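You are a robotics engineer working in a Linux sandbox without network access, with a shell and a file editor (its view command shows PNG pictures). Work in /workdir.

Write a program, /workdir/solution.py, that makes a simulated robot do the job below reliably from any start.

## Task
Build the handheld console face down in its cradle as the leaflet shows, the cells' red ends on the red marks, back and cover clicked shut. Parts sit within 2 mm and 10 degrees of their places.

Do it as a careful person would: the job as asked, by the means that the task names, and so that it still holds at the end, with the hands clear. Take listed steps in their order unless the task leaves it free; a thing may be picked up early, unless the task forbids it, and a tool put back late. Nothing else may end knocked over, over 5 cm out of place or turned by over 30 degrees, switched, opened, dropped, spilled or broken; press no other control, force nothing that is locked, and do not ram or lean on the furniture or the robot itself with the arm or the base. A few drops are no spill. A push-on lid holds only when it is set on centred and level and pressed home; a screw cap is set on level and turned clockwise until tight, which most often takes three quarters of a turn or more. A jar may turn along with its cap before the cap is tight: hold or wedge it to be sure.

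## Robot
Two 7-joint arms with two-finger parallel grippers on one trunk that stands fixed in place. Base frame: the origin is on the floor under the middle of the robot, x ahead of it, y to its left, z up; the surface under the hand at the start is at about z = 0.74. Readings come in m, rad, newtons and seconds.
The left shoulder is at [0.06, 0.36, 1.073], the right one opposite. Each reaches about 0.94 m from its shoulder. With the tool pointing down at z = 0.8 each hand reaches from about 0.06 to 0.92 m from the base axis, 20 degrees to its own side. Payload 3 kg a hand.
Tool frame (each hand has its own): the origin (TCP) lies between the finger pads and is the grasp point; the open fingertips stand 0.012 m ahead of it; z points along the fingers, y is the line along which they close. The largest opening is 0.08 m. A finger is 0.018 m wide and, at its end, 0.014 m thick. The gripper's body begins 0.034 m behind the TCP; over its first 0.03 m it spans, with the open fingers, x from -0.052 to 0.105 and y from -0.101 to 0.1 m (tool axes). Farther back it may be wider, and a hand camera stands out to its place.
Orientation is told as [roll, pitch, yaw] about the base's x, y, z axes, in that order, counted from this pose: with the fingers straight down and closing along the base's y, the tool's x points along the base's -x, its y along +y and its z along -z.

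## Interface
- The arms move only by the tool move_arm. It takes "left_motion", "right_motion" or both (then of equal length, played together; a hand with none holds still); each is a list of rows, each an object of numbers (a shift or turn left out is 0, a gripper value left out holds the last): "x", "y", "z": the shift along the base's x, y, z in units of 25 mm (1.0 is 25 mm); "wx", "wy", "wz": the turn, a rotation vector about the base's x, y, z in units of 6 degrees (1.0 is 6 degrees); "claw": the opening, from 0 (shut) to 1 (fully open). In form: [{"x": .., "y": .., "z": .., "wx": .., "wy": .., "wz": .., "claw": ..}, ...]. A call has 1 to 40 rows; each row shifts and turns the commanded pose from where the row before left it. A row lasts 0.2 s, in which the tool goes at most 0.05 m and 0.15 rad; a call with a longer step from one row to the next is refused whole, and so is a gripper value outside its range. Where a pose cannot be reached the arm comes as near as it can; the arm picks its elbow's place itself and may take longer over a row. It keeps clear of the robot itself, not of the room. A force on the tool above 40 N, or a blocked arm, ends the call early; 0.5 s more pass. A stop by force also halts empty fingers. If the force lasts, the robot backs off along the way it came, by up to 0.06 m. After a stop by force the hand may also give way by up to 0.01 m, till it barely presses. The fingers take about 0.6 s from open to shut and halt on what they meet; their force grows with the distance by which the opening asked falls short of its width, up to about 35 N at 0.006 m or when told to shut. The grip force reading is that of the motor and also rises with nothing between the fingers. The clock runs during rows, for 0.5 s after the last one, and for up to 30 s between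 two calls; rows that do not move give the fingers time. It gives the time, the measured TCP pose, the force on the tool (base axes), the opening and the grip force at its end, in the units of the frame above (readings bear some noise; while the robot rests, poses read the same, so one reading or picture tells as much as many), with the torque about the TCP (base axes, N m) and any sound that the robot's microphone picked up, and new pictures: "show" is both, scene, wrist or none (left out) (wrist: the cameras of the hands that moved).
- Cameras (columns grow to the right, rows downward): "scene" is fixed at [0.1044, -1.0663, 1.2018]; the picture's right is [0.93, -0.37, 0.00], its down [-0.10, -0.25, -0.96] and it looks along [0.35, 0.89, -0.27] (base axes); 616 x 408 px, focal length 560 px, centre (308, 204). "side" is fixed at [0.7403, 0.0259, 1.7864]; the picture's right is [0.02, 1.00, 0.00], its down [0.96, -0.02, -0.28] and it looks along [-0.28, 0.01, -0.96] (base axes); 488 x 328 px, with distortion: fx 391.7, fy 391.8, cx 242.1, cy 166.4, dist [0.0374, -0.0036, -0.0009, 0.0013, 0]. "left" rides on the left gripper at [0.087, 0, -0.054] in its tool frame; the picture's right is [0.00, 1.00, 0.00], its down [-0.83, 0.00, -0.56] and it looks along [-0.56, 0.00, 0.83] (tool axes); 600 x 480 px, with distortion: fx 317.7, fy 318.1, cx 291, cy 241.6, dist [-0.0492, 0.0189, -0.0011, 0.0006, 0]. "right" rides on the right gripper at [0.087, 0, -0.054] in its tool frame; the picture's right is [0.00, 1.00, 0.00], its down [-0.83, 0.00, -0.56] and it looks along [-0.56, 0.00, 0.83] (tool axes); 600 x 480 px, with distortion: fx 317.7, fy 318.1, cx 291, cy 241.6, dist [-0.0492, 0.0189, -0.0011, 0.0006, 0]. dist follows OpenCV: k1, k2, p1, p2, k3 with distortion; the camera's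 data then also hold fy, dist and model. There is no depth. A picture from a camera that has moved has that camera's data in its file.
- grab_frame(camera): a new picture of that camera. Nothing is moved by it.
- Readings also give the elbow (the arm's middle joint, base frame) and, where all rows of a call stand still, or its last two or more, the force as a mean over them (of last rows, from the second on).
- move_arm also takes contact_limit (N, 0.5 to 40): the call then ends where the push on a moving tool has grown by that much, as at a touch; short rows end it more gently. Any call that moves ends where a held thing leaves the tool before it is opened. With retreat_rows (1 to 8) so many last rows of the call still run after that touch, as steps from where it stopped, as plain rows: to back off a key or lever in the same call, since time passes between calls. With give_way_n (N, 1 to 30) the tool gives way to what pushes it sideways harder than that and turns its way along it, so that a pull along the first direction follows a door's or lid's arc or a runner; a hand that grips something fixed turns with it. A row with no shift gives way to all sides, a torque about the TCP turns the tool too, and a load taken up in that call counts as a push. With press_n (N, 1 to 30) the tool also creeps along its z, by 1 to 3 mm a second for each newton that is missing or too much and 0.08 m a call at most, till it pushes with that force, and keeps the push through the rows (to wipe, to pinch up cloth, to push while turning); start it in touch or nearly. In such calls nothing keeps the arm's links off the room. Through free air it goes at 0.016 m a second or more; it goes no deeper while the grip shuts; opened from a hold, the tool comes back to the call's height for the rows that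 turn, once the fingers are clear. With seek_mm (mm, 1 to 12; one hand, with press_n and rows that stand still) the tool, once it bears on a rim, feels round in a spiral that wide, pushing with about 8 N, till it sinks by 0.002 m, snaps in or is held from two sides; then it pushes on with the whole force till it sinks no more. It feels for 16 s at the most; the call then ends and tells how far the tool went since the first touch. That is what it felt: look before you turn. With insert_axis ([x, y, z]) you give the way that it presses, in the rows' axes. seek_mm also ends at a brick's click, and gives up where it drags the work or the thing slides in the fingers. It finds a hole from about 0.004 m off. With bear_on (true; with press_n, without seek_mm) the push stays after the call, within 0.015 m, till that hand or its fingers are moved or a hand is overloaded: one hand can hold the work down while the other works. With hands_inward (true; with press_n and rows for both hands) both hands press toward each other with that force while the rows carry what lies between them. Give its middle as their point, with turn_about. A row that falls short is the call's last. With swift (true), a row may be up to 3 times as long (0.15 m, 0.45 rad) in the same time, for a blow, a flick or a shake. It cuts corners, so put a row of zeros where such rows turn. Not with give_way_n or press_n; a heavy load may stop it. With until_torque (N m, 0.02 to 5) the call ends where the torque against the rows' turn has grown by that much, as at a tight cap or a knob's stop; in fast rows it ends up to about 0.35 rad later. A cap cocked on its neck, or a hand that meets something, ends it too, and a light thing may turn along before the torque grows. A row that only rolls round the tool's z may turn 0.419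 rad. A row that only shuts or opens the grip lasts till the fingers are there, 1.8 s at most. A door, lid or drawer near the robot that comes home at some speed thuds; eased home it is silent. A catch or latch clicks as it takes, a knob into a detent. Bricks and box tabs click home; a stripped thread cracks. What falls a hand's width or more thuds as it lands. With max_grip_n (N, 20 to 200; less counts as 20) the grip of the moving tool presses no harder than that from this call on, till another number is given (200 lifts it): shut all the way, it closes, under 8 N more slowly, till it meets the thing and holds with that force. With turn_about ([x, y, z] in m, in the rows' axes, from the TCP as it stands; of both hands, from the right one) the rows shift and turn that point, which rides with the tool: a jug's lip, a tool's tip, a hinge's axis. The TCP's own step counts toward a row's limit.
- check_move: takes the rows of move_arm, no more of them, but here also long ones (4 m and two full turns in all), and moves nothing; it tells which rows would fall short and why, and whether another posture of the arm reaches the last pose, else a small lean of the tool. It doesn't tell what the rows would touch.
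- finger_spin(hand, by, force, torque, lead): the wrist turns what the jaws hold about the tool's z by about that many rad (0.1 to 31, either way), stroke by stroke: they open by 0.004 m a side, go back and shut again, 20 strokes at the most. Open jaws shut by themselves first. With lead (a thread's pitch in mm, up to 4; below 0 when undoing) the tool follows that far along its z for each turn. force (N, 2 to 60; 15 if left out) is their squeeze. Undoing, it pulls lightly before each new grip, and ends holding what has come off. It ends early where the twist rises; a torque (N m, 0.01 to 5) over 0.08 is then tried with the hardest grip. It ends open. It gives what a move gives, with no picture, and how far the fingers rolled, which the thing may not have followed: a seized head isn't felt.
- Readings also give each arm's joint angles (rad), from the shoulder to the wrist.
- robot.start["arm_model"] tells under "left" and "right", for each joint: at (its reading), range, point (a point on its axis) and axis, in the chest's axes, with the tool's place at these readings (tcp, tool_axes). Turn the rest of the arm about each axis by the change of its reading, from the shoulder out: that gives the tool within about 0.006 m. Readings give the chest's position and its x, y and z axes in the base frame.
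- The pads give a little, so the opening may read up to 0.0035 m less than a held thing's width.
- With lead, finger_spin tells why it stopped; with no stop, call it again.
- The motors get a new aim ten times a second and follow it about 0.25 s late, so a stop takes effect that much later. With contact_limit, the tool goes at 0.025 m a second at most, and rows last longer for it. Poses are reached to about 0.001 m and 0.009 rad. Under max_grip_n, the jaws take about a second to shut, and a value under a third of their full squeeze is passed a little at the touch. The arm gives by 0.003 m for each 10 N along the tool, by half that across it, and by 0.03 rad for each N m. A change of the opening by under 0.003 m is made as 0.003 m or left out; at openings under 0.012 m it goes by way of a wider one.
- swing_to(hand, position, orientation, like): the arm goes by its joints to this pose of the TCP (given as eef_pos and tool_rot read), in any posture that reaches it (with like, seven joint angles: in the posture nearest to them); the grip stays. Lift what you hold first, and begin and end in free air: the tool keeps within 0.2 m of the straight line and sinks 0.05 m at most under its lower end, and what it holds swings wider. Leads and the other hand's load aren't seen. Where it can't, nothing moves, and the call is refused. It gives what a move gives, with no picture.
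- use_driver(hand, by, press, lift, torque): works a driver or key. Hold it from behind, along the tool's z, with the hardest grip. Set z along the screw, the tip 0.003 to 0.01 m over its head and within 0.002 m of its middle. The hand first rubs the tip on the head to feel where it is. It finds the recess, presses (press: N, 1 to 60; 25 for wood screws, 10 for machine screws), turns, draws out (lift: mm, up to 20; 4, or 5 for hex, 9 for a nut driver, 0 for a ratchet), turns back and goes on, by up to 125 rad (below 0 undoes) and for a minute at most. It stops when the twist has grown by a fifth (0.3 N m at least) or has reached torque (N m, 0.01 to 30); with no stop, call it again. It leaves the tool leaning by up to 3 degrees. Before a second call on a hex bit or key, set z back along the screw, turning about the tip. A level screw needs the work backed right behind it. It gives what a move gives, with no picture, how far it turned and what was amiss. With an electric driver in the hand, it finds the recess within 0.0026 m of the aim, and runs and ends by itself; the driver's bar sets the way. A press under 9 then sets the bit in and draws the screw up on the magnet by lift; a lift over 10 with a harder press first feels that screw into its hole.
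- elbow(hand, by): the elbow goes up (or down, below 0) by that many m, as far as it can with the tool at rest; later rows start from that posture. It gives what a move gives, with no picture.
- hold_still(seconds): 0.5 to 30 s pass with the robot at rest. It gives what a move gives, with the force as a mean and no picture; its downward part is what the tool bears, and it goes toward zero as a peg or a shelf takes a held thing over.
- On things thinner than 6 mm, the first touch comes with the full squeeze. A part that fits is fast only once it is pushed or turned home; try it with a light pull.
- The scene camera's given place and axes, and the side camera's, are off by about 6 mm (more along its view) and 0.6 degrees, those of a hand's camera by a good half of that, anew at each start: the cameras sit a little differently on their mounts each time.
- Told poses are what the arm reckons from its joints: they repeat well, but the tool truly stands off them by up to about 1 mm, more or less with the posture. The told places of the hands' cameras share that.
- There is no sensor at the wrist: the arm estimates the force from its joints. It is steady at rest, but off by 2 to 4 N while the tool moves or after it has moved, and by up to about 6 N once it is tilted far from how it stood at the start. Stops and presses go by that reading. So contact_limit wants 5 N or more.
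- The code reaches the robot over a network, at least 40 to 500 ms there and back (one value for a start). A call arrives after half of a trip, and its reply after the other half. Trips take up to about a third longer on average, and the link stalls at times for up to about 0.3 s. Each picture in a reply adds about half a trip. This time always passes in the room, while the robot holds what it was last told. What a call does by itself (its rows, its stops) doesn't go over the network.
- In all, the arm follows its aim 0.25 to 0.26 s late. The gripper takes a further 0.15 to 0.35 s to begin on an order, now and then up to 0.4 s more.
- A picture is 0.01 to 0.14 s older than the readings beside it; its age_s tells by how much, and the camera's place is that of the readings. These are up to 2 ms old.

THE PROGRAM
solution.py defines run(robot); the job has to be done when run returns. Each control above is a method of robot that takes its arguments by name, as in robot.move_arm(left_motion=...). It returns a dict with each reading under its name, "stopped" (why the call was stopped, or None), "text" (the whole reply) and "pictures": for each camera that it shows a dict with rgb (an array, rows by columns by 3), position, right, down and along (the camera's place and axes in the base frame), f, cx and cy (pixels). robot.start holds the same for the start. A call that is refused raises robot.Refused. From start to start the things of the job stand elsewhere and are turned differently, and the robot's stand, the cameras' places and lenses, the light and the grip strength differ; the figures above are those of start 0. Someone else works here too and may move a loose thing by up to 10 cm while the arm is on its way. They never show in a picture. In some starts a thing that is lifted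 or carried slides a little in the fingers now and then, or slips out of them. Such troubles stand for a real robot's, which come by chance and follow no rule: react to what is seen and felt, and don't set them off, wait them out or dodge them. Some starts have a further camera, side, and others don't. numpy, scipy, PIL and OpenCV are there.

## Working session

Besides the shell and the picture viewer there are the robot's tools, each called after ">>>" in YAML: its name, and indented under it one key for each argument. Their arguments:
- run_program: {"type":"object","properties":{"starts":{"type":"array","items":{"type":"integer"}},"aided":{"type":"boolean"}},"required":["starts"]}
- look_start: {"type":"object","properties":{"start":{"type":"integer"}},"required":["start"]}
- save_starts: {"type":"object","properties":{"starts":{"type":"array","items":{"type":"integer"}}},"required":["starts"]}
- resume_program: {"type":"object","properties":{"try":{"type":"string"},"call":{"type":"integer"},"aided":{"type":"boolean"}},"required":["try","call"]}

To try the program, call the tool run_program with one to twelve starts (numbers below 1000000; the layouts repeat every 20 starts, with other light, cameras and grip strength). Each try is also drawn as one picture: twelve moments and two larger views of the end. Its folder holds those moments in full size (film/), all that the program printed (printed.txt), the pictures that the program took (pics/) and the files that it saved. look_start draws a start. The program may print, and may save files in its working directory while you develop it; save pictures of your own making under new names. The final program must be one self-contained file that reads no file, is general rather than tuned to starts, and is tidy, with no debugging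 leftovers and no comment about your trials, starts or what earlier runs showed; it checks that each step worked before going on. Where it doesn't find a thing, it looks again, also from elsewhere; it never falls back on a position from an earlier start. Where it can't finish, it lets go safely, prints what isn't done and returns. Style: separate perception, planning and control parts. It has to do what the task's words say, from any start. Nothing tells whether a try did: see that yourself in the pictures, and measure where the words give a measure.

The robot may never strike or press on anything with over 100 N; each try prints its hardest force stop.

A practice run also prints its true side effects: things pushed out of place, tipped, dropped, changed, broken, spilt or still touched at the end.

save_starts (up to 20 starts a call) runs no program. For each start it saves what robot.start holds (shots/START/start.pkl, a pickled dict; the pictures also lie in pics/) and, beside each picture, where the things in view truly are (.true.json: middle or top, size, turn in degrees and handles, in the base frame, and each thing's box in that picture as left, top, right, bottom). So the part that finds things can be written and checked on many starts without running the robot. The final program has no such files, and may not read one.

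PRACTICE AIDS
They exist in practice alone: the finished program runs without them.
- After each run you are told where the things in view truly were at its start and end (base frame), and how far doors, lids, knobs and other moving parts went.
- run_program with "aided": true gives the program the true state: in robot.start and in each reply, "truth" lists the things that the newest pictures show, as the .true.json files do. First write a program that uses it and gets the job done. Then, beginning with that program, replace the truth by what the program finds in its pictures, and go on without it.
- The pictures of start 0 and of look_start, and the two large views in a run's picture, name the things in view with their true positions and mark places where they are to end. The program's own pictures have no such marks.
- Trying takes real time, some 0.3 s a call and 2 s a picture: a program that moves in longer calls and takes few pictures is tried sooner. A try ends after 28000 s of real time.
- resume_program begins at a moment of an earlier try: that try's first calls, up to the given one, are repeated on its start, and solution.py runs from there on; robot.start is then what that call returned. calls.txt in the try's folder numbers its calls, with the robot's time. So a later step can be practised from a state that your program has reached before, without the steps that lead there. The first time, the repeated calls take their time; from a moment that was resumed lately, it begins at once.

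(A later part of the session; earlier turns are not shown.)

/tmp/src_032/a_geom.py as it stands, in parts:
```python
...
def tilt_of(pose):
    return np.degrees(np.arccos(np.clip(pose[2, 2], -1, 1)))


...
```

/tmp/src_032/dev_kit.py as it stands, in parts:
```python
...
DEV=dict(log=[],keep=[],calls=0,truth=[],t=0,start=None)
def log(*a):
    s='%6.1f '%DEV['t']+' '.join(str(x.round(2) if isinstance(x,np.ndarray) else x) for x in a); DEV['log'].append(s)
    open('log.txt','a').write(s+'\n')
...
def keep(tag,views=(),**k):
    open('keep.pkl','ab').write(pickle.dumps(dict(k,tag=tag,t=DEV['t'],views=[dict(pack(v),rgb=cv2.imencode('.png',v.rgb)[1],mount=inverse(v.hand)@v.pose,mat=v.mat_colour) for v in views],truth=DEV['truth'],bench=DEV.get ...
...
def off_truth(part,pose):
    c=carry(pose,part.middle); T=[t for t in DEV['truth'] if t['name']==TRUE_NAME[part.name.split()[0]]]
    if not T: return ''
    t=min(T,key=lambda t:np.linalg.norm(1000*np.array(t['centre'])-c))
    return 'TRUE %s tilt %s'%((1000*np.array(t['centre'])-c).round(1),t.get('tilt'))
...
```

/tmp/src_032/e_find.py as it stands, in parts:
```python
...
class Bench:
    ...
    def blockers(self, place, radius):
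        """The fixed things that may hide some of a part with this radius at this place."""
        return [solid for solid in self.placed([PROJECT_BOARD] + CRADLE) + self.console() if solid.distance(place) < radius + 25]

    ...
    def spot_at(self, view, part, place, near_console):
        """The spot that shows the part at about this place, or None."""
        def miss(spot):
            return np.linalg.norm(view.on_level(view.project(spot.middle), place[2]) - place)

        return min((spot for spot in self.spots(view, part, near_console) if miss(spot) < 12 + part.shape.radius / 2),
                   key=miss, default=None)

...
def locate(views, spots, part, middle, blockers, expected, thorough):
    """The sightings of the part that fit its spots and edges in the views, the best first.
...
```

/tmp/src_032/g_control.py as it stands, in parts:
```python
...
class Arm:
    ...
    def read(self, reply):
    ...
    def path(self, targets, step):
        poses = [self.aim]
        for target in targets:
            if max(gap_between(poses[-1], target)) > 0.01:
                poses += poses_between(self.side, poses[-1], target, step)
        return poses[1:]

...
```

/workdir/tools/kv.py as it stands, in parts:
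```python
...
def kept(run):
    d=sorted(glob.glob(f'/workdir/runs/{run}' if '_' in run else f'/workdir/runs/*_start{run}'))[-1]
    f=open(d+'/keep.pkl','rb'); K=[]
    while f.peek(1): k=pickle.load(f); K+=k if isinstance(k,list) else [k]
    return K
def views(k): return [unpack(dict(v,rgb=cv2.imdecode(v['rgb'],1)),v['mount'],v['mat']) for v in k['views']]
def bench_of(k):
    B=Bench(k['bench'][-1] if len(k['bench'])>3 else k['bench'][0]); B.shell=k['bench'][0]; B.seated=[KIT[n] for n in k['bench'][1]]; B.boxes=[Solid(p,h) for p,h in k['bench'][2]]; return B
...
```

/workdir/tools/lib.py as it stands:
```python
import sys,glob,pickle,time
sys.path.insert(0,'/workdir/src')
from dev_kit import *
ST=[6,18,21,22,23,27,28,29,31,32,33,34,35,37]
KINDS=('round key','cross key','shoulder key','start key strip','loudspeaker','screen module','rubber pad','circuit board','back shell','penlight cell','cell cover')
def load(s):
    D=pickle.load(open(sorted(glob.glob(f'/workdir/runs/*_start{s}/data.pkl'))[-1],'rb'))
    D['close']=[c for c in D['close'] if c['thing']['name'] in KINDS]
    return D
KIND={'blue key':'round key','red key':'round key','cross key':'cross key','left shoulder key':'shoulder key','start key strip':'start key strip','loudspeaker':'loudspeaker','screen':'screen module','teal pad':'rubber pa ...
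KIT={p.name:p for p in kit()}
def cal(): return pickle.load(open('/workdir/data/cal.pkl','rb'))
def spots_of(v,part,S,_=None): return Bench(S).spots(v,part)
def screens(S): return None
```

>>> resume_program:
  try: "032_start75"
  call: 60

```text
start 75: the program ran to its end; ended at 196 s after 1 calls; force stops 1, the hardest at 40 N; side effects: none; picture: runs/036_start75/film.png
truly, at the start (base frame, m): cross key middle [0.676, -0.289, 0.745], turned -17.0 degrees; round key middle [0.497, 0.127, 0.759], turned 107.0 degrees; round key middle [0.441, 0.135, 0.759], turned -179.0 degrees; start key strip middle [0.445, -0.007, 0.759], turned 100.0 degrees; shoulder key middle [0.44, -0.385, 0.744], turned -52.0 degrees; shoulder key middle [0.383, -0.055, 0.759], turned 6.0 degrees; rubber pad middle [0.522, -0.189, 0.764], turned -90.0 degrees; rubber pad middle [0.522, -0.289, 0.764], turned -90.0 degrees; screen module middle [0.607, -0.199, 0.764], turned -90.0 degrees; loudspeaker middle [0.566, -0.135, 0.758], turned 91.0 degrees; circuit board middle [0.492, 0.221, 0.767], turned -90.0 degrees; back shell middle [0.597, 0.221, 0.765], turned -90.0 degrees; penlight cell middle [0.396, 0.166, 0.766], turned -90.0 degrees; penlight cell middle [0.396, 0.076, 0.766], turned -90.0 degrees; cell cover middle [0.397, 0.35, 0.763], turned 0.0 degrees; front shell middle [0.537, -0.009, 0.77], turned -90.0 degrees
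truly, at the end (base frame, m): cross key middle [0.676, -0.289, 0.745], turned -17.0 degrees; round key middle [0.345, 0.135, 0.746], turned 1.0 degrees; round key middle [0.535, 0.036, 0.768], turned 175.0 degrees; start key strip middle [0.445, -0.007, 0.759], turned 100.0 degrees; shoulder key middle [0.44, -0.385, 0.744], turned -52.0 degrees; shoulder key middle [0.383, -0.055, 0.759], turned 7.0 degrees; rubber pad middle [0.522, -0.189, 0.764], turned -90.0 degrees; rubber pad middle [0.522, -0.289, 0.764], turned -90.0 degrees; screen module middle [0.607, -0.199, 0.764], turned -90.0 degrees; loudspeaker middle [0.566, -0.135, 0.758], turned 91.0 degrees; circuit board middle [0.492, 0.221, 0.767], turned -90.0 degrees; back shell middle [0.597, 0.221, 0.765], turned -90.0 degrees; penlight cell middle [0.396, 0.166, 0.766], turned -90.0 degrees; penlight cell middle [0.396, 0.076, 0.766], turned -90.0 degrees; cell cover middle [0.397, 0.35, 0.763], turned 0.0 degrees; front shell middle [0.537, -0.009, 0.77], turned -90.0 degrees
['stops so far: 1, the hardest at 40 N'] 194.1 [-0.4, 0.2, 1.6] [0.2, 0.1, -1.1] [0.3999, 0.5049, 1.0002] [0.5667, 0.0093, 0.7985]
['stops so far: 1, the hardest at 40 N']
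```

>>> resume_program:
  try: "032_start75"
  call: 82

```text
start 75: the program ran to its end; ended at 278 s after 1 calls; force stops 0; side effects: none; picture: runs/037_start75/film.png
truly, at the start (base frame, m): cross key middle [0.676, -0.289, 0.745], turned -17.0 degrees; round key middle [0.497, 0.127, 0.759], turned 107.0 degrees; round key middle [0.441, 0.135, 0.759], turned -179.0 degrees; start key strip middle [0.445, -0.007, 0.759], turned 100.0 degrees; shoulder key middle [0.44, -0.385, 0.744], turned -52.0 degrees; shoulder key middle [0.383, -0.055, 0.759], turned 6.0 degrees; rubber pad middle [0.522, -0.189, 0.764], turned -90.0 degrees; rubber pad middle [0.522, -0.289, 0.764], turned -90.0 degrees; screen module middle [0.607, -0.199, 0.764], turned -90.0 degrees; loudspeaker middle [0.566, -0.135, 0.758], turned 91.0 degrees; circuit board middle [0.492, 0.221, 0.767], turned -90.0 degrees; back shell middle [0.597, 0.221, 0.765], turned -90.0 degrees; penlight cell middle [0.396, 0.166, 0.766], turned -90.0 degrees; penlight cell middle [0.396, 0.076, 0.766], turned -90.0 degrees; cell cover middle [0.397, 0.35, 0.763], turned 0.0 degrees; front shell middle [0.537, -0.009, 0.77], turned -90.0 degrees
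truly, at the end (base frame, m): cross key middle [0.676, -0.289, 0.745], turned -17.0 degrees; round key middle [0.345, 0.135, 0.746], turned 1.0 degrees; start key strip middle [0.445, -0.007, 0.759], turned 100.0 degrees; shoulder key middle [0.44, -0.385, 0.744], turned -52.0 degrees; shoulder key middle [0.383, -0.055, 0.759], turned 7.0 degrees; rubber pad middle [0.522, -0.189, 0.764], turned -90.0 degrees; rubber pad middle [0.522, -0.289, 0.764], turned -90.0 degrees; screen module middle [0.607, -0.199, 0.764], turned -90.0 degrees; loudspeaker middle [0.566, -0.135, 0.758], turned 91.0 degrees; circuit board middle [0.492, 0.221, 0.767], turned -90.0 degrees; back shell middle [0.597, 0.221, 0.765], turned -90.0 degrees; penlight cell middle [0.396, 0.166, 0.766], turned -90.0 degrees; penlight cell middle [0.396, 0.076, 0.766], turned -90.0 degrees; cell cover middle [0.397, 0.35, 0.763], turned 0.0 degrees; handheld project board middle [0.507, -0.009, 0.754], turned -90.0 degrees; front shell middle [0.537, -0.009, 0.77], turned -90.0 degrees
['stops so far: 1, the hardest at 40 N'] 276.1 [-0.4, -1.7, -0.6] [0.3, -0.5, -1.3] [0.3999, 0.5048, 1.0002] [0.343, 0.1488, 0.7933]
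['stops so far: 1, the hardest at 40 N']
```

```bash
cd /workdir; head -60 runs/032_start75/calls.txt | awk '{printf "%s:%s ",$1,$2}'; echo; for f in $(ls runs/032_start75/pics/0[0-8]*.json); do echo -n "$(basename $f .json | cut -c1-5) $(cut -c14-38 $f | cut -d']' -f1); "; done; grep -n "touch\|shell\|then\|left off" runs/033_start75/log.txt | head -8
```

```text
1:3.0 2:5.5 3:8.9 4:15.9 5:19.7 6:22.9 7:26.7 8:29.3 9:40.2 10:42.8 11:47.2 12:49.7 13:52.6 14:55.0 15:56.9 16:58.8 17:62.8 18:67.5 19:73.7 20:77.5 21:83.8 22:87.0 23:90.2 24:101.5 25:105.2 26:107.7 27:110.5 28:113.0 29:114.9 30:116.8 31:120.0 32:122.6 33:125.4 34:128.2 35:131.0 36:134.8 37:137.7 38:140.6 39:143.3 40:148.1 41:151.7 42:155.6 43:158.3 44:160.7 45:162.6 46:165.9 47:168.0 48:170.2 49:171.5 50:173.0 51:174.5 52:176.8 53:178.7 54:181.8 55:183.6 56:185.1 57:186.2 58:188.3 59:190.0 60:194.1 
000_l [0.409, 0.1731, 1.0606; 000_r [0.3737, -0.2342, 1.1211; 000_s [0.0458, -0.7603, 1.1349; 000_s [0.5613, -0.2916, 2.1124; 002_r [0.4687, -0.0, 1.1288; 004_r [0.5377, -0.0093, 0.9378; 005_r [0.6486, -0.0491, 0.8936; 007_r [0.5174, -0.1247, 0.8938; 008_r [0.4279, -0.0494, 0.8946; 010_r [0.4802, 0.0915, 0.8942; 011_r [0.4285, 0.0304, 0.8935; 013_r [0.417, -0.0395, 0.942; 015_r [0.4365, -0.129, 0.9427; 026_l [0.5369, -0.0102, 0.9394; 028_l [0.6264, -0.0866, 0.8946; 030_l [0.626, 0.065, 0.8948; 031_l [0.4458, -0.0855, 0.8949; 033_l [0.4262, 0.0302, 0.8944; 034_l [0.5168, 0.1053, 0.8939; 036_l [0.4356, -0.1297, 0.9429; 046_l [0.4074, 0.0925, 1.0422; 047_l [0.5962, 0.0906, 1.0431; 049_l [0.5987, 0.2903, 1.0431; 050_l [0.4085, 0.2912, 1.043; 053_r [0.4045, -0.1117, 1.0432; 054_r [0.5953, -0.1127, 1.0436; 055_r [0.5928, -0.3118, 1.0431; 057_r [0.4032, -0.3101, 1.043; 058_r [0.4417, 0.1334, 0.9276; 060_r [0.4264, 0.0567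, 0.8473; 061_r [0.362, 0.1339, 0.8484; 064_r [0.503, 0.0349, 0.8574; 065_r [0.4476, 0.0351, 0.8429; 066_r [0.4097, 0.128, 0.8537; 067_r [0.3553, 0.1184, 0.8267; 074_r [0.3553, 0.1179, 0.8443; 076_r [0.4481, 0.0351, 0.8448; 079_r [0.4482, 0.0357, 0.8405; 083_r [0.5337, 0.0354, 0.8903; 084_r [0.4719, 0.088, 0.8588; 085_r [0.4713, -0.0168, 0.8588; 087_r [0.5338, 0.0349, 0.9302; 088_r [0.4754, -0.0182, 0.8595; 089_r [0.4756, 0.0823, 0.8602; 1:  55.5    touch 754.2 -0.7 [-1.  -0.7  8.5]
2:  57.4 right shell [536.69 -10.05 760.51] -0.35 support 0.44 touch-vision -0.31 [ 5.41 -2.89 -6.63  0.12  0.03 -0.14]
3:  57.4    then [536.66 -10.04 760.2 ] [ 5.45 -2.69 -6.35  0.13  0.03 -0.05]
4: 112.5    touch 754.0 0.0 [-3.4  2.3  5.9]
5: 114.4 left shell [536.74  -9.09 760.21] -0.09 support 0.50 touch-vision -0.21 [ 2.16 -2.12  1.43 -0.09 -0.02 -0.01]
6: 114.4    then [536.73  -9.07 760.  ] [ 2.18 -2.09  1.64 -0.09 -0.02  0.01]
7: 114.4 left off by [ 0.07  0.97 -0.2 ]
11: 159.7    shell [-0.29 -0.24  0.22  0.01  0.06  0.12] 0.56
```

>>> resume_program:
  try: "032_start75"
  call: 40

```text
start 75: the program ran to its end; ended at 150 s after 1 calls; force stops 1, the hardest at 40 N; side effects: none; picture: runs/038_start75/film.png
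truly, at the start (base frame, m): cross key middle [0.676, -0.289, 0.745], turned -17.0 degrees; round key middle [0.497, 0.127, 0.759], turned 107.0 degrees; round key middle [0.441, 0.135, 0.759], turned -179.0 degrees; start key strip middle [0.445, -0.007, 0.759], turned 100.0 degrees; shoulder key middle [0.44, -0.385, 0.744], turned -52.0 degrees; shoulder key middle [0.383, -0.055, 0.759], turned 6.0 degrees; rubber pad middle [0.522, -0.189, 0.764], turned -90.0 degrees; rubber pad middle [0.522, -0.289, 0.764], turned -90.0 degrees; screen module middle [0.607, -0.199, 0.764], turned -90.0 degrees; loudspeaker middle [0.566, -0.135, 0.758], turned 91.0 degrees; circuit board middle [0.492, 0.221, 0.767], turned -90.0 degrees; back shell middle [0.597, 0.221, 0.765], turned -90.0 degrees; penlight cell middle [0.396, 0.166, 0.766], turned -90.0 degrees; penlight cell middle [0.396, 0.076, 0.766], turned -90.0 degrees; cell cover middle [0.397, 0.35, 0.763], turned 0.0 degrees; front shell middle [0.537, -0.009, 0.77], turned -90.0 degrees
truly, at the end (base frame, m): cross key middle [0.676, -0.289, 0.745], turned -17.0 degrees; round key middle [0.497, 0.127, 0.759], turned 107.0 degrees; round key middle [0.441, 0.135, 0.759], turned -178.0 degrees; start key strip middle [0.445, -0.007, 0.759], turned 100.0 degrees; shoulder key middle [0.44, -0.385, 0.744], turned -52.0 degrees; shoulder key middle [0.383, -0.055, 0.759], turned 7.0 degrees; rubber pad middle [0.522, -0.189, 0.764], turned -90.0 degrees; rubber pad middle [0.522, -0.289, 0.764], turned -90.0 degrees; screen module middle [0.607, -0.199, 0.764], turned -90.0 degrees; loudspeaker middle [0.566, -0.135, 0.758], turned 91.0 degrees; circuit board middle [0.492, 0.221, 0.767], turned -90.0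 degrees; back shell middle [0.597, 0.221, 0.765], turned -90.0 degrees; penlight cell middle [0.396, 0.166, 0.766], turned -90.0 degrees; penlight cell middle [0.396, 0.076, 0.766], turned -90.0 degrees; cell cover middle [0.397, 0.35, 0.763], turned 0.0 degrees; handheld project board middle [0.507, -0.009, 0.754], turned -90.0 degrees
['stops so far: 1, the hardest at 40 N'] 148.1 [0.0, 0.3, -1.3] [3.0, 0.0, -1.0] [0.3997, 0.5052, 1.0001] [0.4624, 0.1709, 0.8355]
['stops so far: 1, the hardest at 40 N']
```

>>> resume_program:
  try: "032_start75"
  call: 17

```text
start 75: the program ran to its end; ended at 64 s after 1 calls; force stops 1, the hardest at 40 N; side effects: none; picture: runs/039_start75/film.png
truly, at the start (base frame, m): cross key middle [0.676, -0.289, 0.745], turned -17.0 degrees; round key middle [0.497, 0.127, 0.759], turned 107.0 degrees; round key middle [0.441, 0.135, 0.759], turned -179.0 degrees; start key strip middle [0.445, -0.007, 0.759], turned 100.0 degrees; shoulder key middle [0.44, -0.385, 0.744], turned -52.0 degrees; shoulder key middle [0.383, -0.055, 0.759], turned 6.0 degrees; rubber pad middle [0.522, -0.189, 0.764], turned -90.0 degrees; rubber pad middle [0.522, -0.289, 0.764], turned -90.0 degrees; screen module middle [0.607, -0.199, 0.764], turned -90.0 degrees; loudspeaker middle [0.566, -0.135, 0.758], turned 91.0 degrees; circuit board middle [0.492, 0.221, 0.767], turned -90.0 degrees; back shell middle [0.597, 0.221, 0.765], turned -90.0 degrees; penlight cell middle [0.396, 0.166, 0.766], turned -90.0 degrees; penlight cell middle [0.396, 0.076, 0.766], turned -90.0 degrees; cell cover middle [0.397, 0.35, 0.763], turned 0.0 degrees; front shell middle [0.537, -0.009, 0.77], turned -90.0 degrees
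truly, at the end (base frame, m): cross key middle [0.676, -0.289, 0.745], turned -17.0 degrees; round key middle [0.497, 0.127, 0.759], turned 107.0 degrees; round key middle [0.441, 0.135, 0.759], turned -178.0 degrees; start key strip middle [0.445, -0.007, 0.759], turned 100.0 degrees; shoulder key middle [0.44, -0.385, 0.744], turned -52.0 degrees; shoulder key middle [0.383, -0.055, 0.759], turned 6.0 degrees; rubber pad middle [0.522, -0.189, 0.764], turned -90.0 degrees; rubber pad middle [0.522, -0.289, 0.764], turned -90.0 degrees; screen module middle [0.607, -0.199, 0.764], turned -90.0 degrees; loudspeaker middle [0.566, -0.135, 0.758], turned 91.0 degrees; circuit board middle [0.492, 0.221, 0.767], turned -90.0 degrees; back shell middle [0.597, 0.221, 0.765], turned -90.0 degrees; penlight cell middle [0.396, 0.166, 0.766], turned -90.0 degrees; penlight cell middle [0.396, 0.076, 0.766], turned -90.0 degrees; cell cover middle [0.397, 0.35, 0.763], turned 0.0 degrees; patch lead middle [0.405, -0.506, 0.743]
['stops so far: 1, the hardest at 40 N'] 62.8 [-1.2, 1.3, 0.2] [0.6, 2.0, 0.6] [0.3997, 0.5033, 1.0004] [0.3988, -0.5039, 1.0008]
['stops so far: 1, the hardest at 40 N']
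```

>>> resume_program:
  try: "032_start75"
  call: 14

```text
start 75: the program ran to its end; ended at 57 s after 1 calls; force stops 1, the hardest at 40 N; side effects: none; picture: runs/040_start75/film.png
truly, at the start (base frame, m): cross key middle [0.676, -0.289, 0.745], turned -17.0 degrees; round key middle [0.497, 0.127, 0.759], turned 107.0 degrees; round key middle [0.441, 0.135, 0.759], turned -179.0 degrees; start key strip middle [0.445, -0.007, 0.759], turned 100.0 degrees; shoulder key middle [0.44, -0.385, 0.744], turned -52.0 degrees; shoulder key middle [0.383, -0.055, 0.759], turned 6.0 degrees; rubber pad middle [0.522, -0.189, 0.764], turned -90.0 degrees; rubber pad middle [0.522, -0.289, 0.764], turned -90.0 degrees; screen module middle [0.607, -0.199, 0.764], turned -90.0 degrees; loudspeaker middle [0.566, -0.135, 0.758], turned 91.0 degrees; circuit board middle [0.492, 0.221, 0.767], turned -90.0 degrees; back shell middle [0.597, 0.221, 0.765], turned -90.0 degrees; penlight cell middle [0.396, 0.166, 0.766], turned -90.0 degrees; penlight cell middle [0.396, 0.076, 0.766], turned -90.0 degrees; cell cover middle [0.397, 0.35, 0.763], turned 0.0 degrees; front shell middle [0.537, -0.009, 0.77], turned -90.0 degrees
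truly, at the end (base frame, m): cross key middle [0.676, -0.289, 0.745], turned -17.0 degrees; round key middle [0.497, 0.127, 0.759], turned 107.0 degrees; round key middle [0.441, 0.135, 0.759], turned -178.0 degrees; start key strip middle [0.445, -0.007, 0.759], turned 100.0 degrees; shoulder key middle [0.44, -0.385, 0.744], turned -52.0 degrees; shoulder key middle [0.383, -0.055, 0.759], turned 7.0 degrees; rubber pad middle [0.522, -0.189, 0.764], turned -90.0 degrees; rubber pad middle [0.522, -0.289, 0.764], turned -90.0 degrees; screen module middle [0.607, -0.199, 0.764], turned -90.0 degrees; loudspeaker middle [0.566, -0.135, 0.758], turned 91.0 degrees; circuit board middle [0.492, 0.221, 0.767], turned -90.0 degrees; back shell middle [0.597, 0.221, 0.765], turned -90.0 degrees; penlight cell middle [0.396, 0.166, 0.766], turned -90.0 degrees; penlight cell middle [0.396, 0.076, 0.766], turned -90.0 degrees; cell cover middle [0.397, 0.35, 0.763], turned 0.0 degrees; handheld project board middle [0.507, -0.009, 0.754], turned -90.0 degrees
['stops so far: 1, the hardest at 40 N', 'stopped in row 8 (right hand): the force on the tool passed its limit at 40 N (the readings are from after the stop); the commanded pose is now the measured one'] 55.0 [-1.3, 2.0, -1.1] [-0.1, 0.1, -0.5] [0.3998, 0.5035, 1.0004] [0.4376, -0.1285, 0.7665]
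['stops so far: 1, the hardest at 40 N']
```

>>> resume_program:
  try: "032_start75"
  call: 2

```text
start 75: the program ran to its end; ended at 7 s after 1 calls; force stops 0; side effects: none; picture: runs/041_start75/film.png
truly, at the start (base frame, m): cross key middle [0.676, -0.289, 0.745], turned -17.0 degrees; round key middle [0.497, 0.127, 0.759], turned 107.0 degrees; round key middle [0.441, 0.135, 0.759], turned -179.0 degrees; start key strip middle [0.445, -0.007, 0.759], turned 100.0 degrees; shoulder key middle [0.44, -0.385, 0.744], turned -52.0 degrees; shoulder key middle [0.383, -0.055, 0.759], turned 6.0 degrees; rubber pad middle [0.522, -0.189, 0.764], turned -90.0 degrees; rubber pad middle [0.522, -0.289, 0.764], turned -90.0 degrees; screen module middle [0.607, -0.199, 0.764], turned -90.0 degrees; loudspeaker middle [0.566, -0.135, 0.758], turned 91.0 degrees; circuit board middle [0.492, 0.221, 0.767], turned -90.0 degrees; back shell middle [0.597, 0.221, 0.765], turned -90.0 degrees; penlight cell middle [0.396, 0.166, 0.766], turned -90.0 degrees; penlight cell middle [0.396, 0.076, 0.766], turned -90.0 degrees; cell cover middle [0.397, 0.35, 0.763], turned 0.0 degrees; front shell middle [0.537, -0.009, 0.77], turned -90.0 degrees
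truly, at the end (base frame, m): cross key middle [0.676, -0.289, 0.745], turned -17.0 degrees; round key middle [0.497, 0.127, 0.759], turned 107.0 degrees; round key middle [0.441, 0.135, 0.759], turned -179.0 degrees; start key strip middle [0.445, -0.007, 0.759], turned 100.0 degrees; shoulder key middle [0.44, -0.385, 0.744], turned -52.0 degrees; shoulder key middle [0.383, -0.055, 0.759], turned 6.0 degrees; rubber pad middle [0.522, -0.189, 0.764], turned -90.0 degrees; rubber pad middle [0.522, -0.289, 0.764], turned -90.0 degrees; screen module middle [0.607, -0.199, 0.764], turned -90.0 degrees; loudspeaker middle [0.566, -0.135, 0.758], turned 91.0 degrees; circuit board middle [0.492, 0.221, 0.767], turned -90.0 degrees; back shell middle [0.597, 0.221, 0.765], turned -90.0 degrees; penlight cell middle [0.396, 0.166, 0.766], turned -90.0 degrees; penlight cell middle [0.396, 0.076, 0.766], turned -90.0 degrees; cell cover middle [0.397, 0.35, 0.763], turned 0.0 degrees; patch lead middle [0.405, 0.483, 0.743]
[] 5.5 [-2.8, 1.0, 0.5] [0.3, 0.3, -1.1] [0.3995, 0.5036, 1.0004] [0.5424, 0.0003, 1.0592]
[]
```

```bash
cd /workdir; cat > solution.py <<'E'
def run(robot):
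    r=robot.start
    def show(r): print(r['t'], r['right_force'], r['right_eef_pos'], r['right_tool_rot'], r['right_joint angles'], r['right_gripper_width'], r['stopped'])
    show(r)
    for k in range(12):
        show(robot.move_arm(right_motion=[{'z':-0.625/25}],show='none'))
E
```

```text
(no output)
```

>>> resume_program:
  try: "032_start75"
  call: 13

```text
start 75: the program ran to its end; ended at 66 s after 12 calls; force stops 0; side effects: pocket kit is still touched; picture: runs/042_start75/film.png
truly, at the start (base frame, m): cross key middle [0.676, -0.289, 0.745], turned -17.0 degrees; round key middle [0.497, 0.127, 0.759], turned 107.0 degrees; round key middle [0.441, 0.135, 0.759], turned -179.0 degrees; start key strip middle [0.445, -0.007, 0.759], turned 100.0 degrees; shoulder key middle [0.44, -0.385, 0.744], turned -52.0 degrees; shoulder key middle [0.383, -0.055, 0.759], turned 6.0 degrees; rubber pad middle [0.522, -0.189, 0.764], turned -90.0 degrees; rubber pad middle [0.522, -0.289, 0.764], turned -90.0 degrees; screen module middle [0.607, -0.199, 0.764], turned -90.0 degrees; loudspeaker middle [0.566, -0.135, 0.758], turned 91.0 degrees; circuit board middle [0.492, 0.221, 0.767], turned -90.0 degrees; back shell middle [0.597, 0.221, 0.765], turned -90.0 degrees; penlight cell middle [0.396, 0.166, 0.766], turned -90.0 degrees; penlight cell middle [0.396, 0.076, 0.766], turned -90.0 degrees; cell cover middle [0.397, 0.35, 0.763], turned 0.0 degrees; front shell middle [0.537, -0.009, 0.77], turned -90.0 degrees
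truly, at the end (base frame, m): cross key middle [0.676, -0.289, 0.745], turned -17.0 degrees; round key middle [0.497, 0.127, 0.759], turned 107.0 degrees; round key middle [0.441, 0.135, 0.759], turned -178.0 degrees; start key strip middle [0.445, -0.007, 0.759], turned 100.0 degrees; shoulder key middle [0.44, -0.385, 0.744], turned -52.0 degrees; shoulder key middle [0.383, -0.055, 0.759], turned 6.0 degrees; rubber pad middle [0.522, -0.189, 0.764], turned -90.0 degrees; rubber pad middle [0.522, -0.289, 0.764], turned -90.0 degrees; screen module middle [0.607, -0.199, 0.764], turned -90.0 degrees; loudspeaker middle [0.566, -0.135, 0.758], turned 91.0 degrees; circuit board middle [0.492, 0.221, 0.767], turned -90.0 degrees; back shell middle [0.597, 0.221, 0.765], turned -90.0 degrees; penlight cell middle [0.396, 0.166, 0.766], turned -90.0 degrees; penlight cell middle [0.396, 0.076, 0.766], turned -90.0 degrees; cell cover middle [0.397, 0.35, 0.763], turned 0.0 degrees; handheld project board middle [0.507, -0.009, 0.754], turned -90.0 degrees
52.6 [0.8, 1.2, 0.3] [0.438, -0.1286, 0.7701] [0.0, 0.0, 0.665] [0.421, 0.386, 0.096, 2.546, -0.169, 0.215, 0.009] 0.0 None
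53.7 [0.3, 1.3, 0.1] [0.438, -0.1283, 0.769] [0.0, 0.0, 0.665] [0.422, 0.389, 0.094, 2.545, -0.169, 0.213, 0.009] 0.0 None
54.8 [0.4, 1.2, 0.1] [0.4381, -0.1283, 0.769] [0.0, 0.0, 0.665] [0.422, 0.387, 0.094, 2.545, -0.169, 0.213, 0.009] 0.0 None
55.9 [0.1, 1.2, 0.1] [0.4379, -0.1285, 0.7682] [0.0, 0.0, 0.665] [0.422, 0.391, 0.093, 2.545, -0.171, 0.211, 0.01] 0.0 None
57.0 [0.2, 1.2, 0.2] [0.4379, -0.1285, 0.7683] [0.0, 0.0, 0.665] [0.422, 0.391, 0.093, 2.545, -0.171, 0.211, 0.01] 0.0 None
58.1 [0.1, 1.1, 0.0] [0.438, -0.1286, 0.7669] [0.0, 0.0, 0.665] [0.424, 0.394, 0.093, 2.543, -0.171, 0.208, 0.01] 0.0 None
59.1 [0.1, 0.9, 0.4] [0.438, -0.1285, 0.7664] [0.0, 0.0, 0.665] [0.424, 0.396, 0.091, 2.543, -0.171, 0.208, 0.01] 0.0 None
60.2 [0.0, 0.9, 0.8] [0.438, -0.1285, 0.7664] [0.0, 0.0, 0.665] [0.424, 0.398, 0.091, 2.543, -0.173, 0.206, 0.012] 0.0 None
61.3 [-0.5, 0.7, 3.2] [0.438, -0.1285, 0.7664] [0.0, 0.0, 0.665] [0.424, 0.398, 0.091, 2.543, -0.173, 0.208, 0.012] 0.0 None
62.4 [-1.1, 0.2, 6.4] [0.4381, -0.1284, 0.7664] [0.0, 0.002, 0.665] [0.424, 0.398, 0.091, 2.543, -0.173, 0.208, 0.012] 0.0 None
63.5 [-1.0, -0.1, 5.9] [0.4381, -0.1284, 0.7664] [0.0, 0.002, 0.665] [0.424, 0.398, 0.091, 2.541, -0.173, 0.208, 0.012] 0.0 None
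64.6 [-2.0, -0.6, 8.9] [0.4381, -0.1284, 0.7664] [0.0, 0.002, 0.665] [0.424, 0.398, 0.091, 2.541, -0.173, 0.208, 0.012] 0.0 None
65.7 [-2.6, -1.2, 12.0] [0.4381, -0.1284, 0.7664] [0.0, 0.002, 0.665] [0.424, 0.398, 0.091, 2.541, -0.173, 0.208, 0.012] 0.0 None
```

```bash
cd /workdir/tools; cat kv.py | head -30; python3 kv.py 033_start78 lost,seen,nothing cover 1199:1295; grep -n "^12[01]" ../runs/033_start78/joints.txt | head -8
```

```text
# kv.py RUN tags part [max] [half] [plain]: draws the kept views
from lib import *
def kept(run):
    d=sorted(glob.glob(f'/workdir/runs/{run}' if '_' in run else f'/workdir/runs/*_start{run}'))[-1]
    f=open(d+'/keep.pkl','rb'); K=[]
    while f.peek(1): k=pickle.load(f); K+=k if isinstance(k,list) else [k]
    return K
def views(k): return [unpack(dict(v,rgb=cv2.imdecode(v['rgb'],1)),v['mount'],v['mat']) for v in k['views']]
def bench_of(k):
    B=Bench(k['bench'][-1] if len(k['bench'])>3 else k['bench'][0]); B.shell=k['bench'][0]; B.seated=[KIT[n] for n in k['bench'][1]]; B.boxes=[Solid(p,h) for p,h in k['bench'][2]]; return B
if __name__=='__main__':
    K=kept(sys.argv[1]); tags=sys.argv[2].split(','); parts=sys.argv[3].split(','); rng=[float(x) for x in sys.argv[4].split(':')] if len(sys.argv)>4 else [0,1e9]
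    half=float(sys.argv[5]) if len(sys.argv)>5 else 0; plain=len(sys.argv)>6; ims=[]
    for k in K:
        if k['tag'] in tags and any(p in k.get('part','') for p in parts) and rng[0]<=k['t']<=rng[1]:
            for v in views(k):
                if 'pose' in k and half>=0:
                    part=KIT[k['part']]; im=draw(v,[] if plain else [(part.shape,k['pose'])],carry(k['pose'],part.middle),half or part.shape.radius*1.15+8,330)
                else: im=draw(v,[],size=440)
                ims.append(label(im,'%s %s %.0f'%(k['tag'],k.get('part',''),k['t'])))
    ims=ims[:16]; grid(ims,min(len(ims),4 if half>=0 else 3),'kv'); print(len(ims))
10
476:1204.5 left 0.187 0.361 -0.36 2.18 0.023 1.206 -0.202 484 447 858 33 34
477:1207.3 left 0.01 0.127 -0.136 2.81 0.525 0.075 -0.642 437 448 821 32 8
478:1210.8 left -0.288 0.134 0.063 2.716 0.422 0.319 -2.028 443 453 820 -49 8
479:1213.5 left 0.148 0.094 -0.063 2.548 -0.796 0.85 -0.67 470 395 871 -40 34
480:1216.3 left 0.188 0.691 -0.005 1.592 -0.604 1.166 -0.88 714 327 871 -32 34
481:1218.6 left 0.058 0.775 -0.059 1.501 -0.625 1.08 -1.021 746 439 857 -42 34
```

View /workdir/view/kv.png

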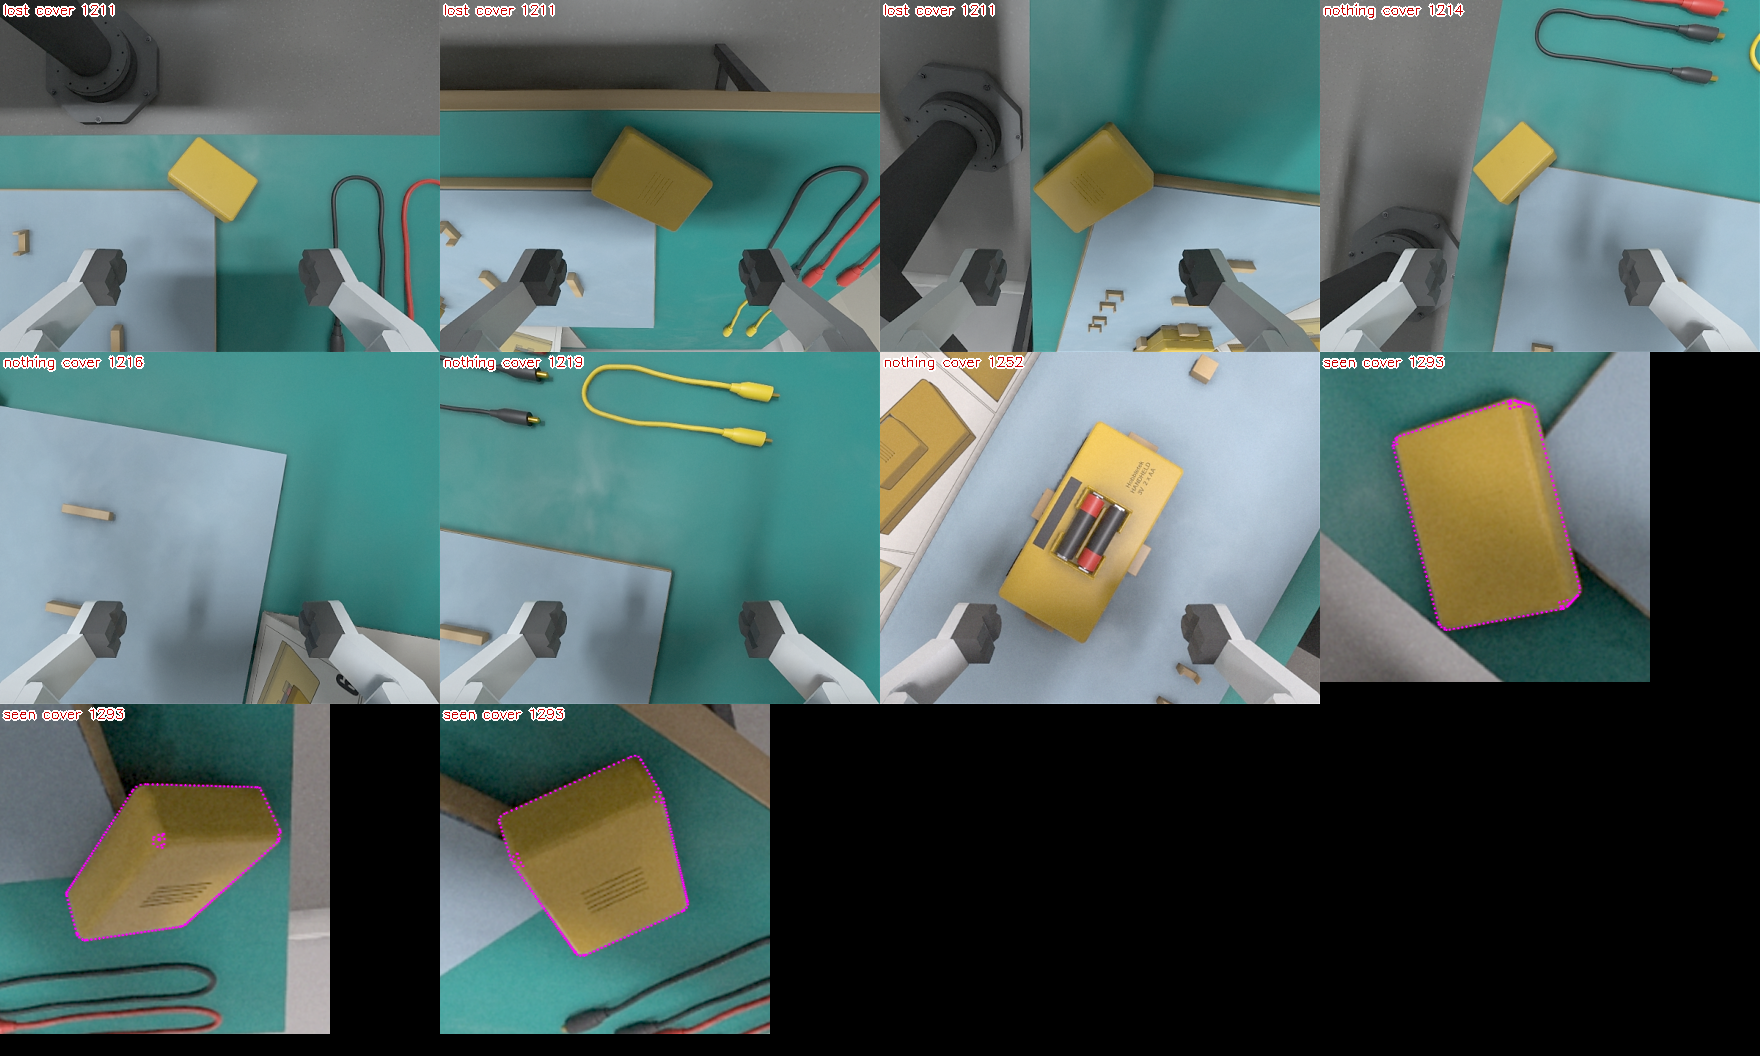

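```bash
cd /workdir/tools; cat lib.py | head -20; cat > w14.py <<'E'
# w14.py: what locate makes of the 'lost' records
from kv import *
import time
for d in sorted(glob.glob('/workdir/runs/0[23]*_start*')):
    if not os.path.exists(d+'/keep.pkl') or d.split('/')[-1]<'024': continue
    if 'lost from' not in open(d+'/log.txt').read(): continue
    for k in kept(d.split('/')[-1]):
        if k['tag']=='lost' and 'place' in k:
            B=bench_of(k); part=KIT[k['part']]; V=views(k); place=k['place']
            spots=[B.spot_at(v,part,place,k['near']) for v in V]
            s=''
            if any(spots):
                t=time.time(); g=locate(V,spots,part,place,B.blockers(place,part.shape.radius),None,k['near'])[0]; DEV['truth']=k['truth']
                s='sup %.2f worth %.2f score %.2f tilt %.0f %s %.0fs'%(g.support,g.worth,g.support+0.1*g.worth,tilt_of(g.pose),off_truth(part,g.pose),time.time()-t)
            print(d.split('/')[-1],k['part'],round(k['t']),k['near'],[int(bool(x)) for x in spots],s,flush=True)
E
OMP_NUM_THREADS=1 timeout 560 python3 w14.py
```

```text
import sys,glob,pickle,time
sys.path.insert(0,'/workdir/src')
from dev_kit import *
ST=[6,18,21,22,23,27,28,29,31,32,33,34,35,37]
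KINDS=('round key','cross key','shoulder key','start key strip','loudspeaker','screen module','rubber pad','circuit board','back shell','penlight cell','cell cover')
def load(s):
    D=pickle.load(open(sorted(glob.glob(f'/workdir/runs/*_start{s}/data.pkl'))[-1],'rb'))
    D['close']=[c for c in D['close'] if c['thing']['name'] in KINDS]
    return D
KIND={'blue key':'round key','red key':'round key','cross key':'cross key','left shoulder key':'shoulder key','start key strip':'start key strip','loudspeaker':'loudspeaker','screen':'screen module','teal pad':'rubber pad','purple pad':'rubber pad','circuit board':'circuit board','back shell':'back shell','near cell':'penlight cell','cover':'cell cover'}
KIT={p.name:p for p in kit()}
def cal(): return pickle.load(open('/workdir/data/cal.pkl','rb'))
def spots_of(v,part,S,_=None): return Bench(S).spots(v,part)
def screens(S): return NoneTraceback (most recent call last):
  File "/workdir/tools/w14.py", line 5, in <module>
    if not os.path.exists(d+'/keep.pkl') or d.split('/')[-1]<'024': continue
           ^^
NameError: name 'os' is not defined. Did you forget to import 'os'?
```

```bash
cd /workdir/tools; sed -i 's/^import time/import time,os/' w14.py; OMP_NUM_THREADS=1 timeout 570 python3 w14.py
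```

```text
025_start44 near cell 1252 True [1, 0, 0, 0] sup 0.23 worth 1.72 score 0.40 tilt 22 TRUE [-0.9 -0.6 -2.7] tilt 15 8s
025_start45 blue key 160 False [1, 0, 0] sup 0.17 worth -0.12 score 0.16 tilt 0 TRUE [ 17.1 -93.1  -4.3] tilt 0 3s
025_start45 near cell 1693 True [1, 1, 0, 1] sup 0.53 worth 4.37 score 0.97 tilt 0 TRUE [ 0.3  0.1 -0.6] tilt 11 3s
026_start48 blue key 149 False [1, 0, 0] sup 0.18 worth 0.05 score 0.18 tilt 0 TRUE [  3.6 -70.9  -3.9] tilt 0 3s
026_start48 right shoulder key 696 False [1, 0, 0, 0, 0] sup 0.22 worth -1.07 score 0.11 tilt 145 TRUE [-52.8 222.4  17.2] tilt 0 4s
026_start48 right shoulder key 758 False [1, 0, 0, 0, 0] sup 0.00 worth -0.58 score -0.06 tilt 40 TRUE [ 25.1 276.   39.6] tilt 0 2s
026_start48 right shoulder key 834 False [1, 0, 0, 0, 0, 0] sup 0.25 worth 0.19 score 0.27 tilt 0 TRUE [-2.5 -2.3  7.2] tilt 0 10s
026_start50 left shoulder key 398 True [1, 0, 1, 1] sup 0.42 worth 1.65 score 0.59 tilt 90 TRUE [ 0.3 -0.2 -0.5] tilt 90 23s
026_start50 left shoulder key 416 True [1, 1, 1, 0] sup 0.46 worth 2.12 score 0.68 tilt 90 TRUE [ 0.1 -0.3 -0.6] tilt 90 23s
026_start50 right shoulder key 647 False [1, 0, 0] sup 0.17 worth -2.11 score -0.04 tilt 79 TRUE [-19.3 151.1 -37. ] tilt 90 3s
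026_start50 right shoulder key 741 False [1, 0, 0, 0, 0] sup -0.06 worth -0.20 score -0.08 tilt 59 TRUE [-2.6 -0.4 29.9] tilt 0 5s
026_start50 right shoulder key 878 False [1, 0, 0, 0, 0, 0] sup 0.29 worth 0.30 score 0.32 tilt 180 TRUE [-2.3 -1.9  4.2] tilt 0 10s
026_start51 start key strip 576 False [1, 0, 0] sup 0.17 worth -1.19 score 0.05 tilt 90 TRUE [-154.2 -511.2  -55. ] tilt 74 4s
026_start51 loudspeaker 864 False [1, 0, 0] sup 0.00 worth 0.00 score 0.00 tilt 0 TRUE [  20.6 -227.8   17.3] tilt 0 3s
026_start51 loudspeaker 978 True [0, 0, 0, 0, 0, 0] 
026_start51 loudspeaker 1264 True [1, 0, 0, 0, 0, 0, 0] sup 0.00 worth -0.54 score -0.05 tilt 114 TRUE [-37.5 131.7  24.8] tilt 0 12s
026_start53 blue key 166 False [1, 0, 0] sup 0.19 worth -0.09 score 0.18 tilt 0 TRUE [49.2 10.4  0.6] tilt 0 3s
027_start41 blue key 157 False [1, 0, 0] sup 0.23 worth 0.39 score 0.27 tilt 0 TRUE [52.7 28.2  0.2] tilt 0 3s
027_start48 right shoulder key 730 False [1, 0, 0] sup 0.00 worth -0.65 score -0.07 tilt 45 TRUE [ 28.5 258.6  46.9] tilt 0 1s
027_start51 right shoulder key 1086 False [1, 0, 0] sup 0.15 worth -0.45 score 0.10 tilt 90 TRUE [162.4 232.5  35.6] tilt 0 5s
027_start51 right shoulder key 1801 False [1, 0, 0, 0, 0] sup 0.00 worth -0.08 score -0.01 tilt 71 TRUE [-125.4  136.5   49. ] tilt 0 2s
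027_start51 right shoulder key 1990 False [1, 0, 0] sup 0.04 worth -1.06 score -0.07 tilt 90 TRUE [161.2 232.1  45.8] tilt 0 5s
027_start58 blue key 149 False [1, 0, 0] sup 0.22 worth 0.32 score 0.25 tilt 0 TRUE [27.8 43.  -0.8] tilt 0 3s
027_start58 right shoulder key 2354 False [1, 0, 0] sup 0.00 worth -0.24 score -0.02 tilt 51 TRUE [-4.4 -0.9 29.1] tilt 0 4s
031_start66 cross key 262 False [1, 0, 0] sup 0.13 worth -0.62 score 0.07 tilt 0 TRUE [ 40.3 -46.5  -5. ] tilt 0 4s
031_start68 left shoulder key 469 False [1, 0, 0] sup 0.00 worth 0.53 score 0.05 tilt 0 TRUE [ 78.1 -29.2  12.1] tilt 0 2s
031_start70 left shoulder key 402 False [1, 0, 0] sup 0.22 worth 0.23 score 0.25 tilt 90 TRUE [-16.2 -81.4   3.5] tilt 90 4s
033_start78 cover 1211 False [1, 0, 0] sup 0.63 worth 3.11 score 0.94 tilt 19 TRUE [-0.5  0.8  1.8] tilt 20 4s
```

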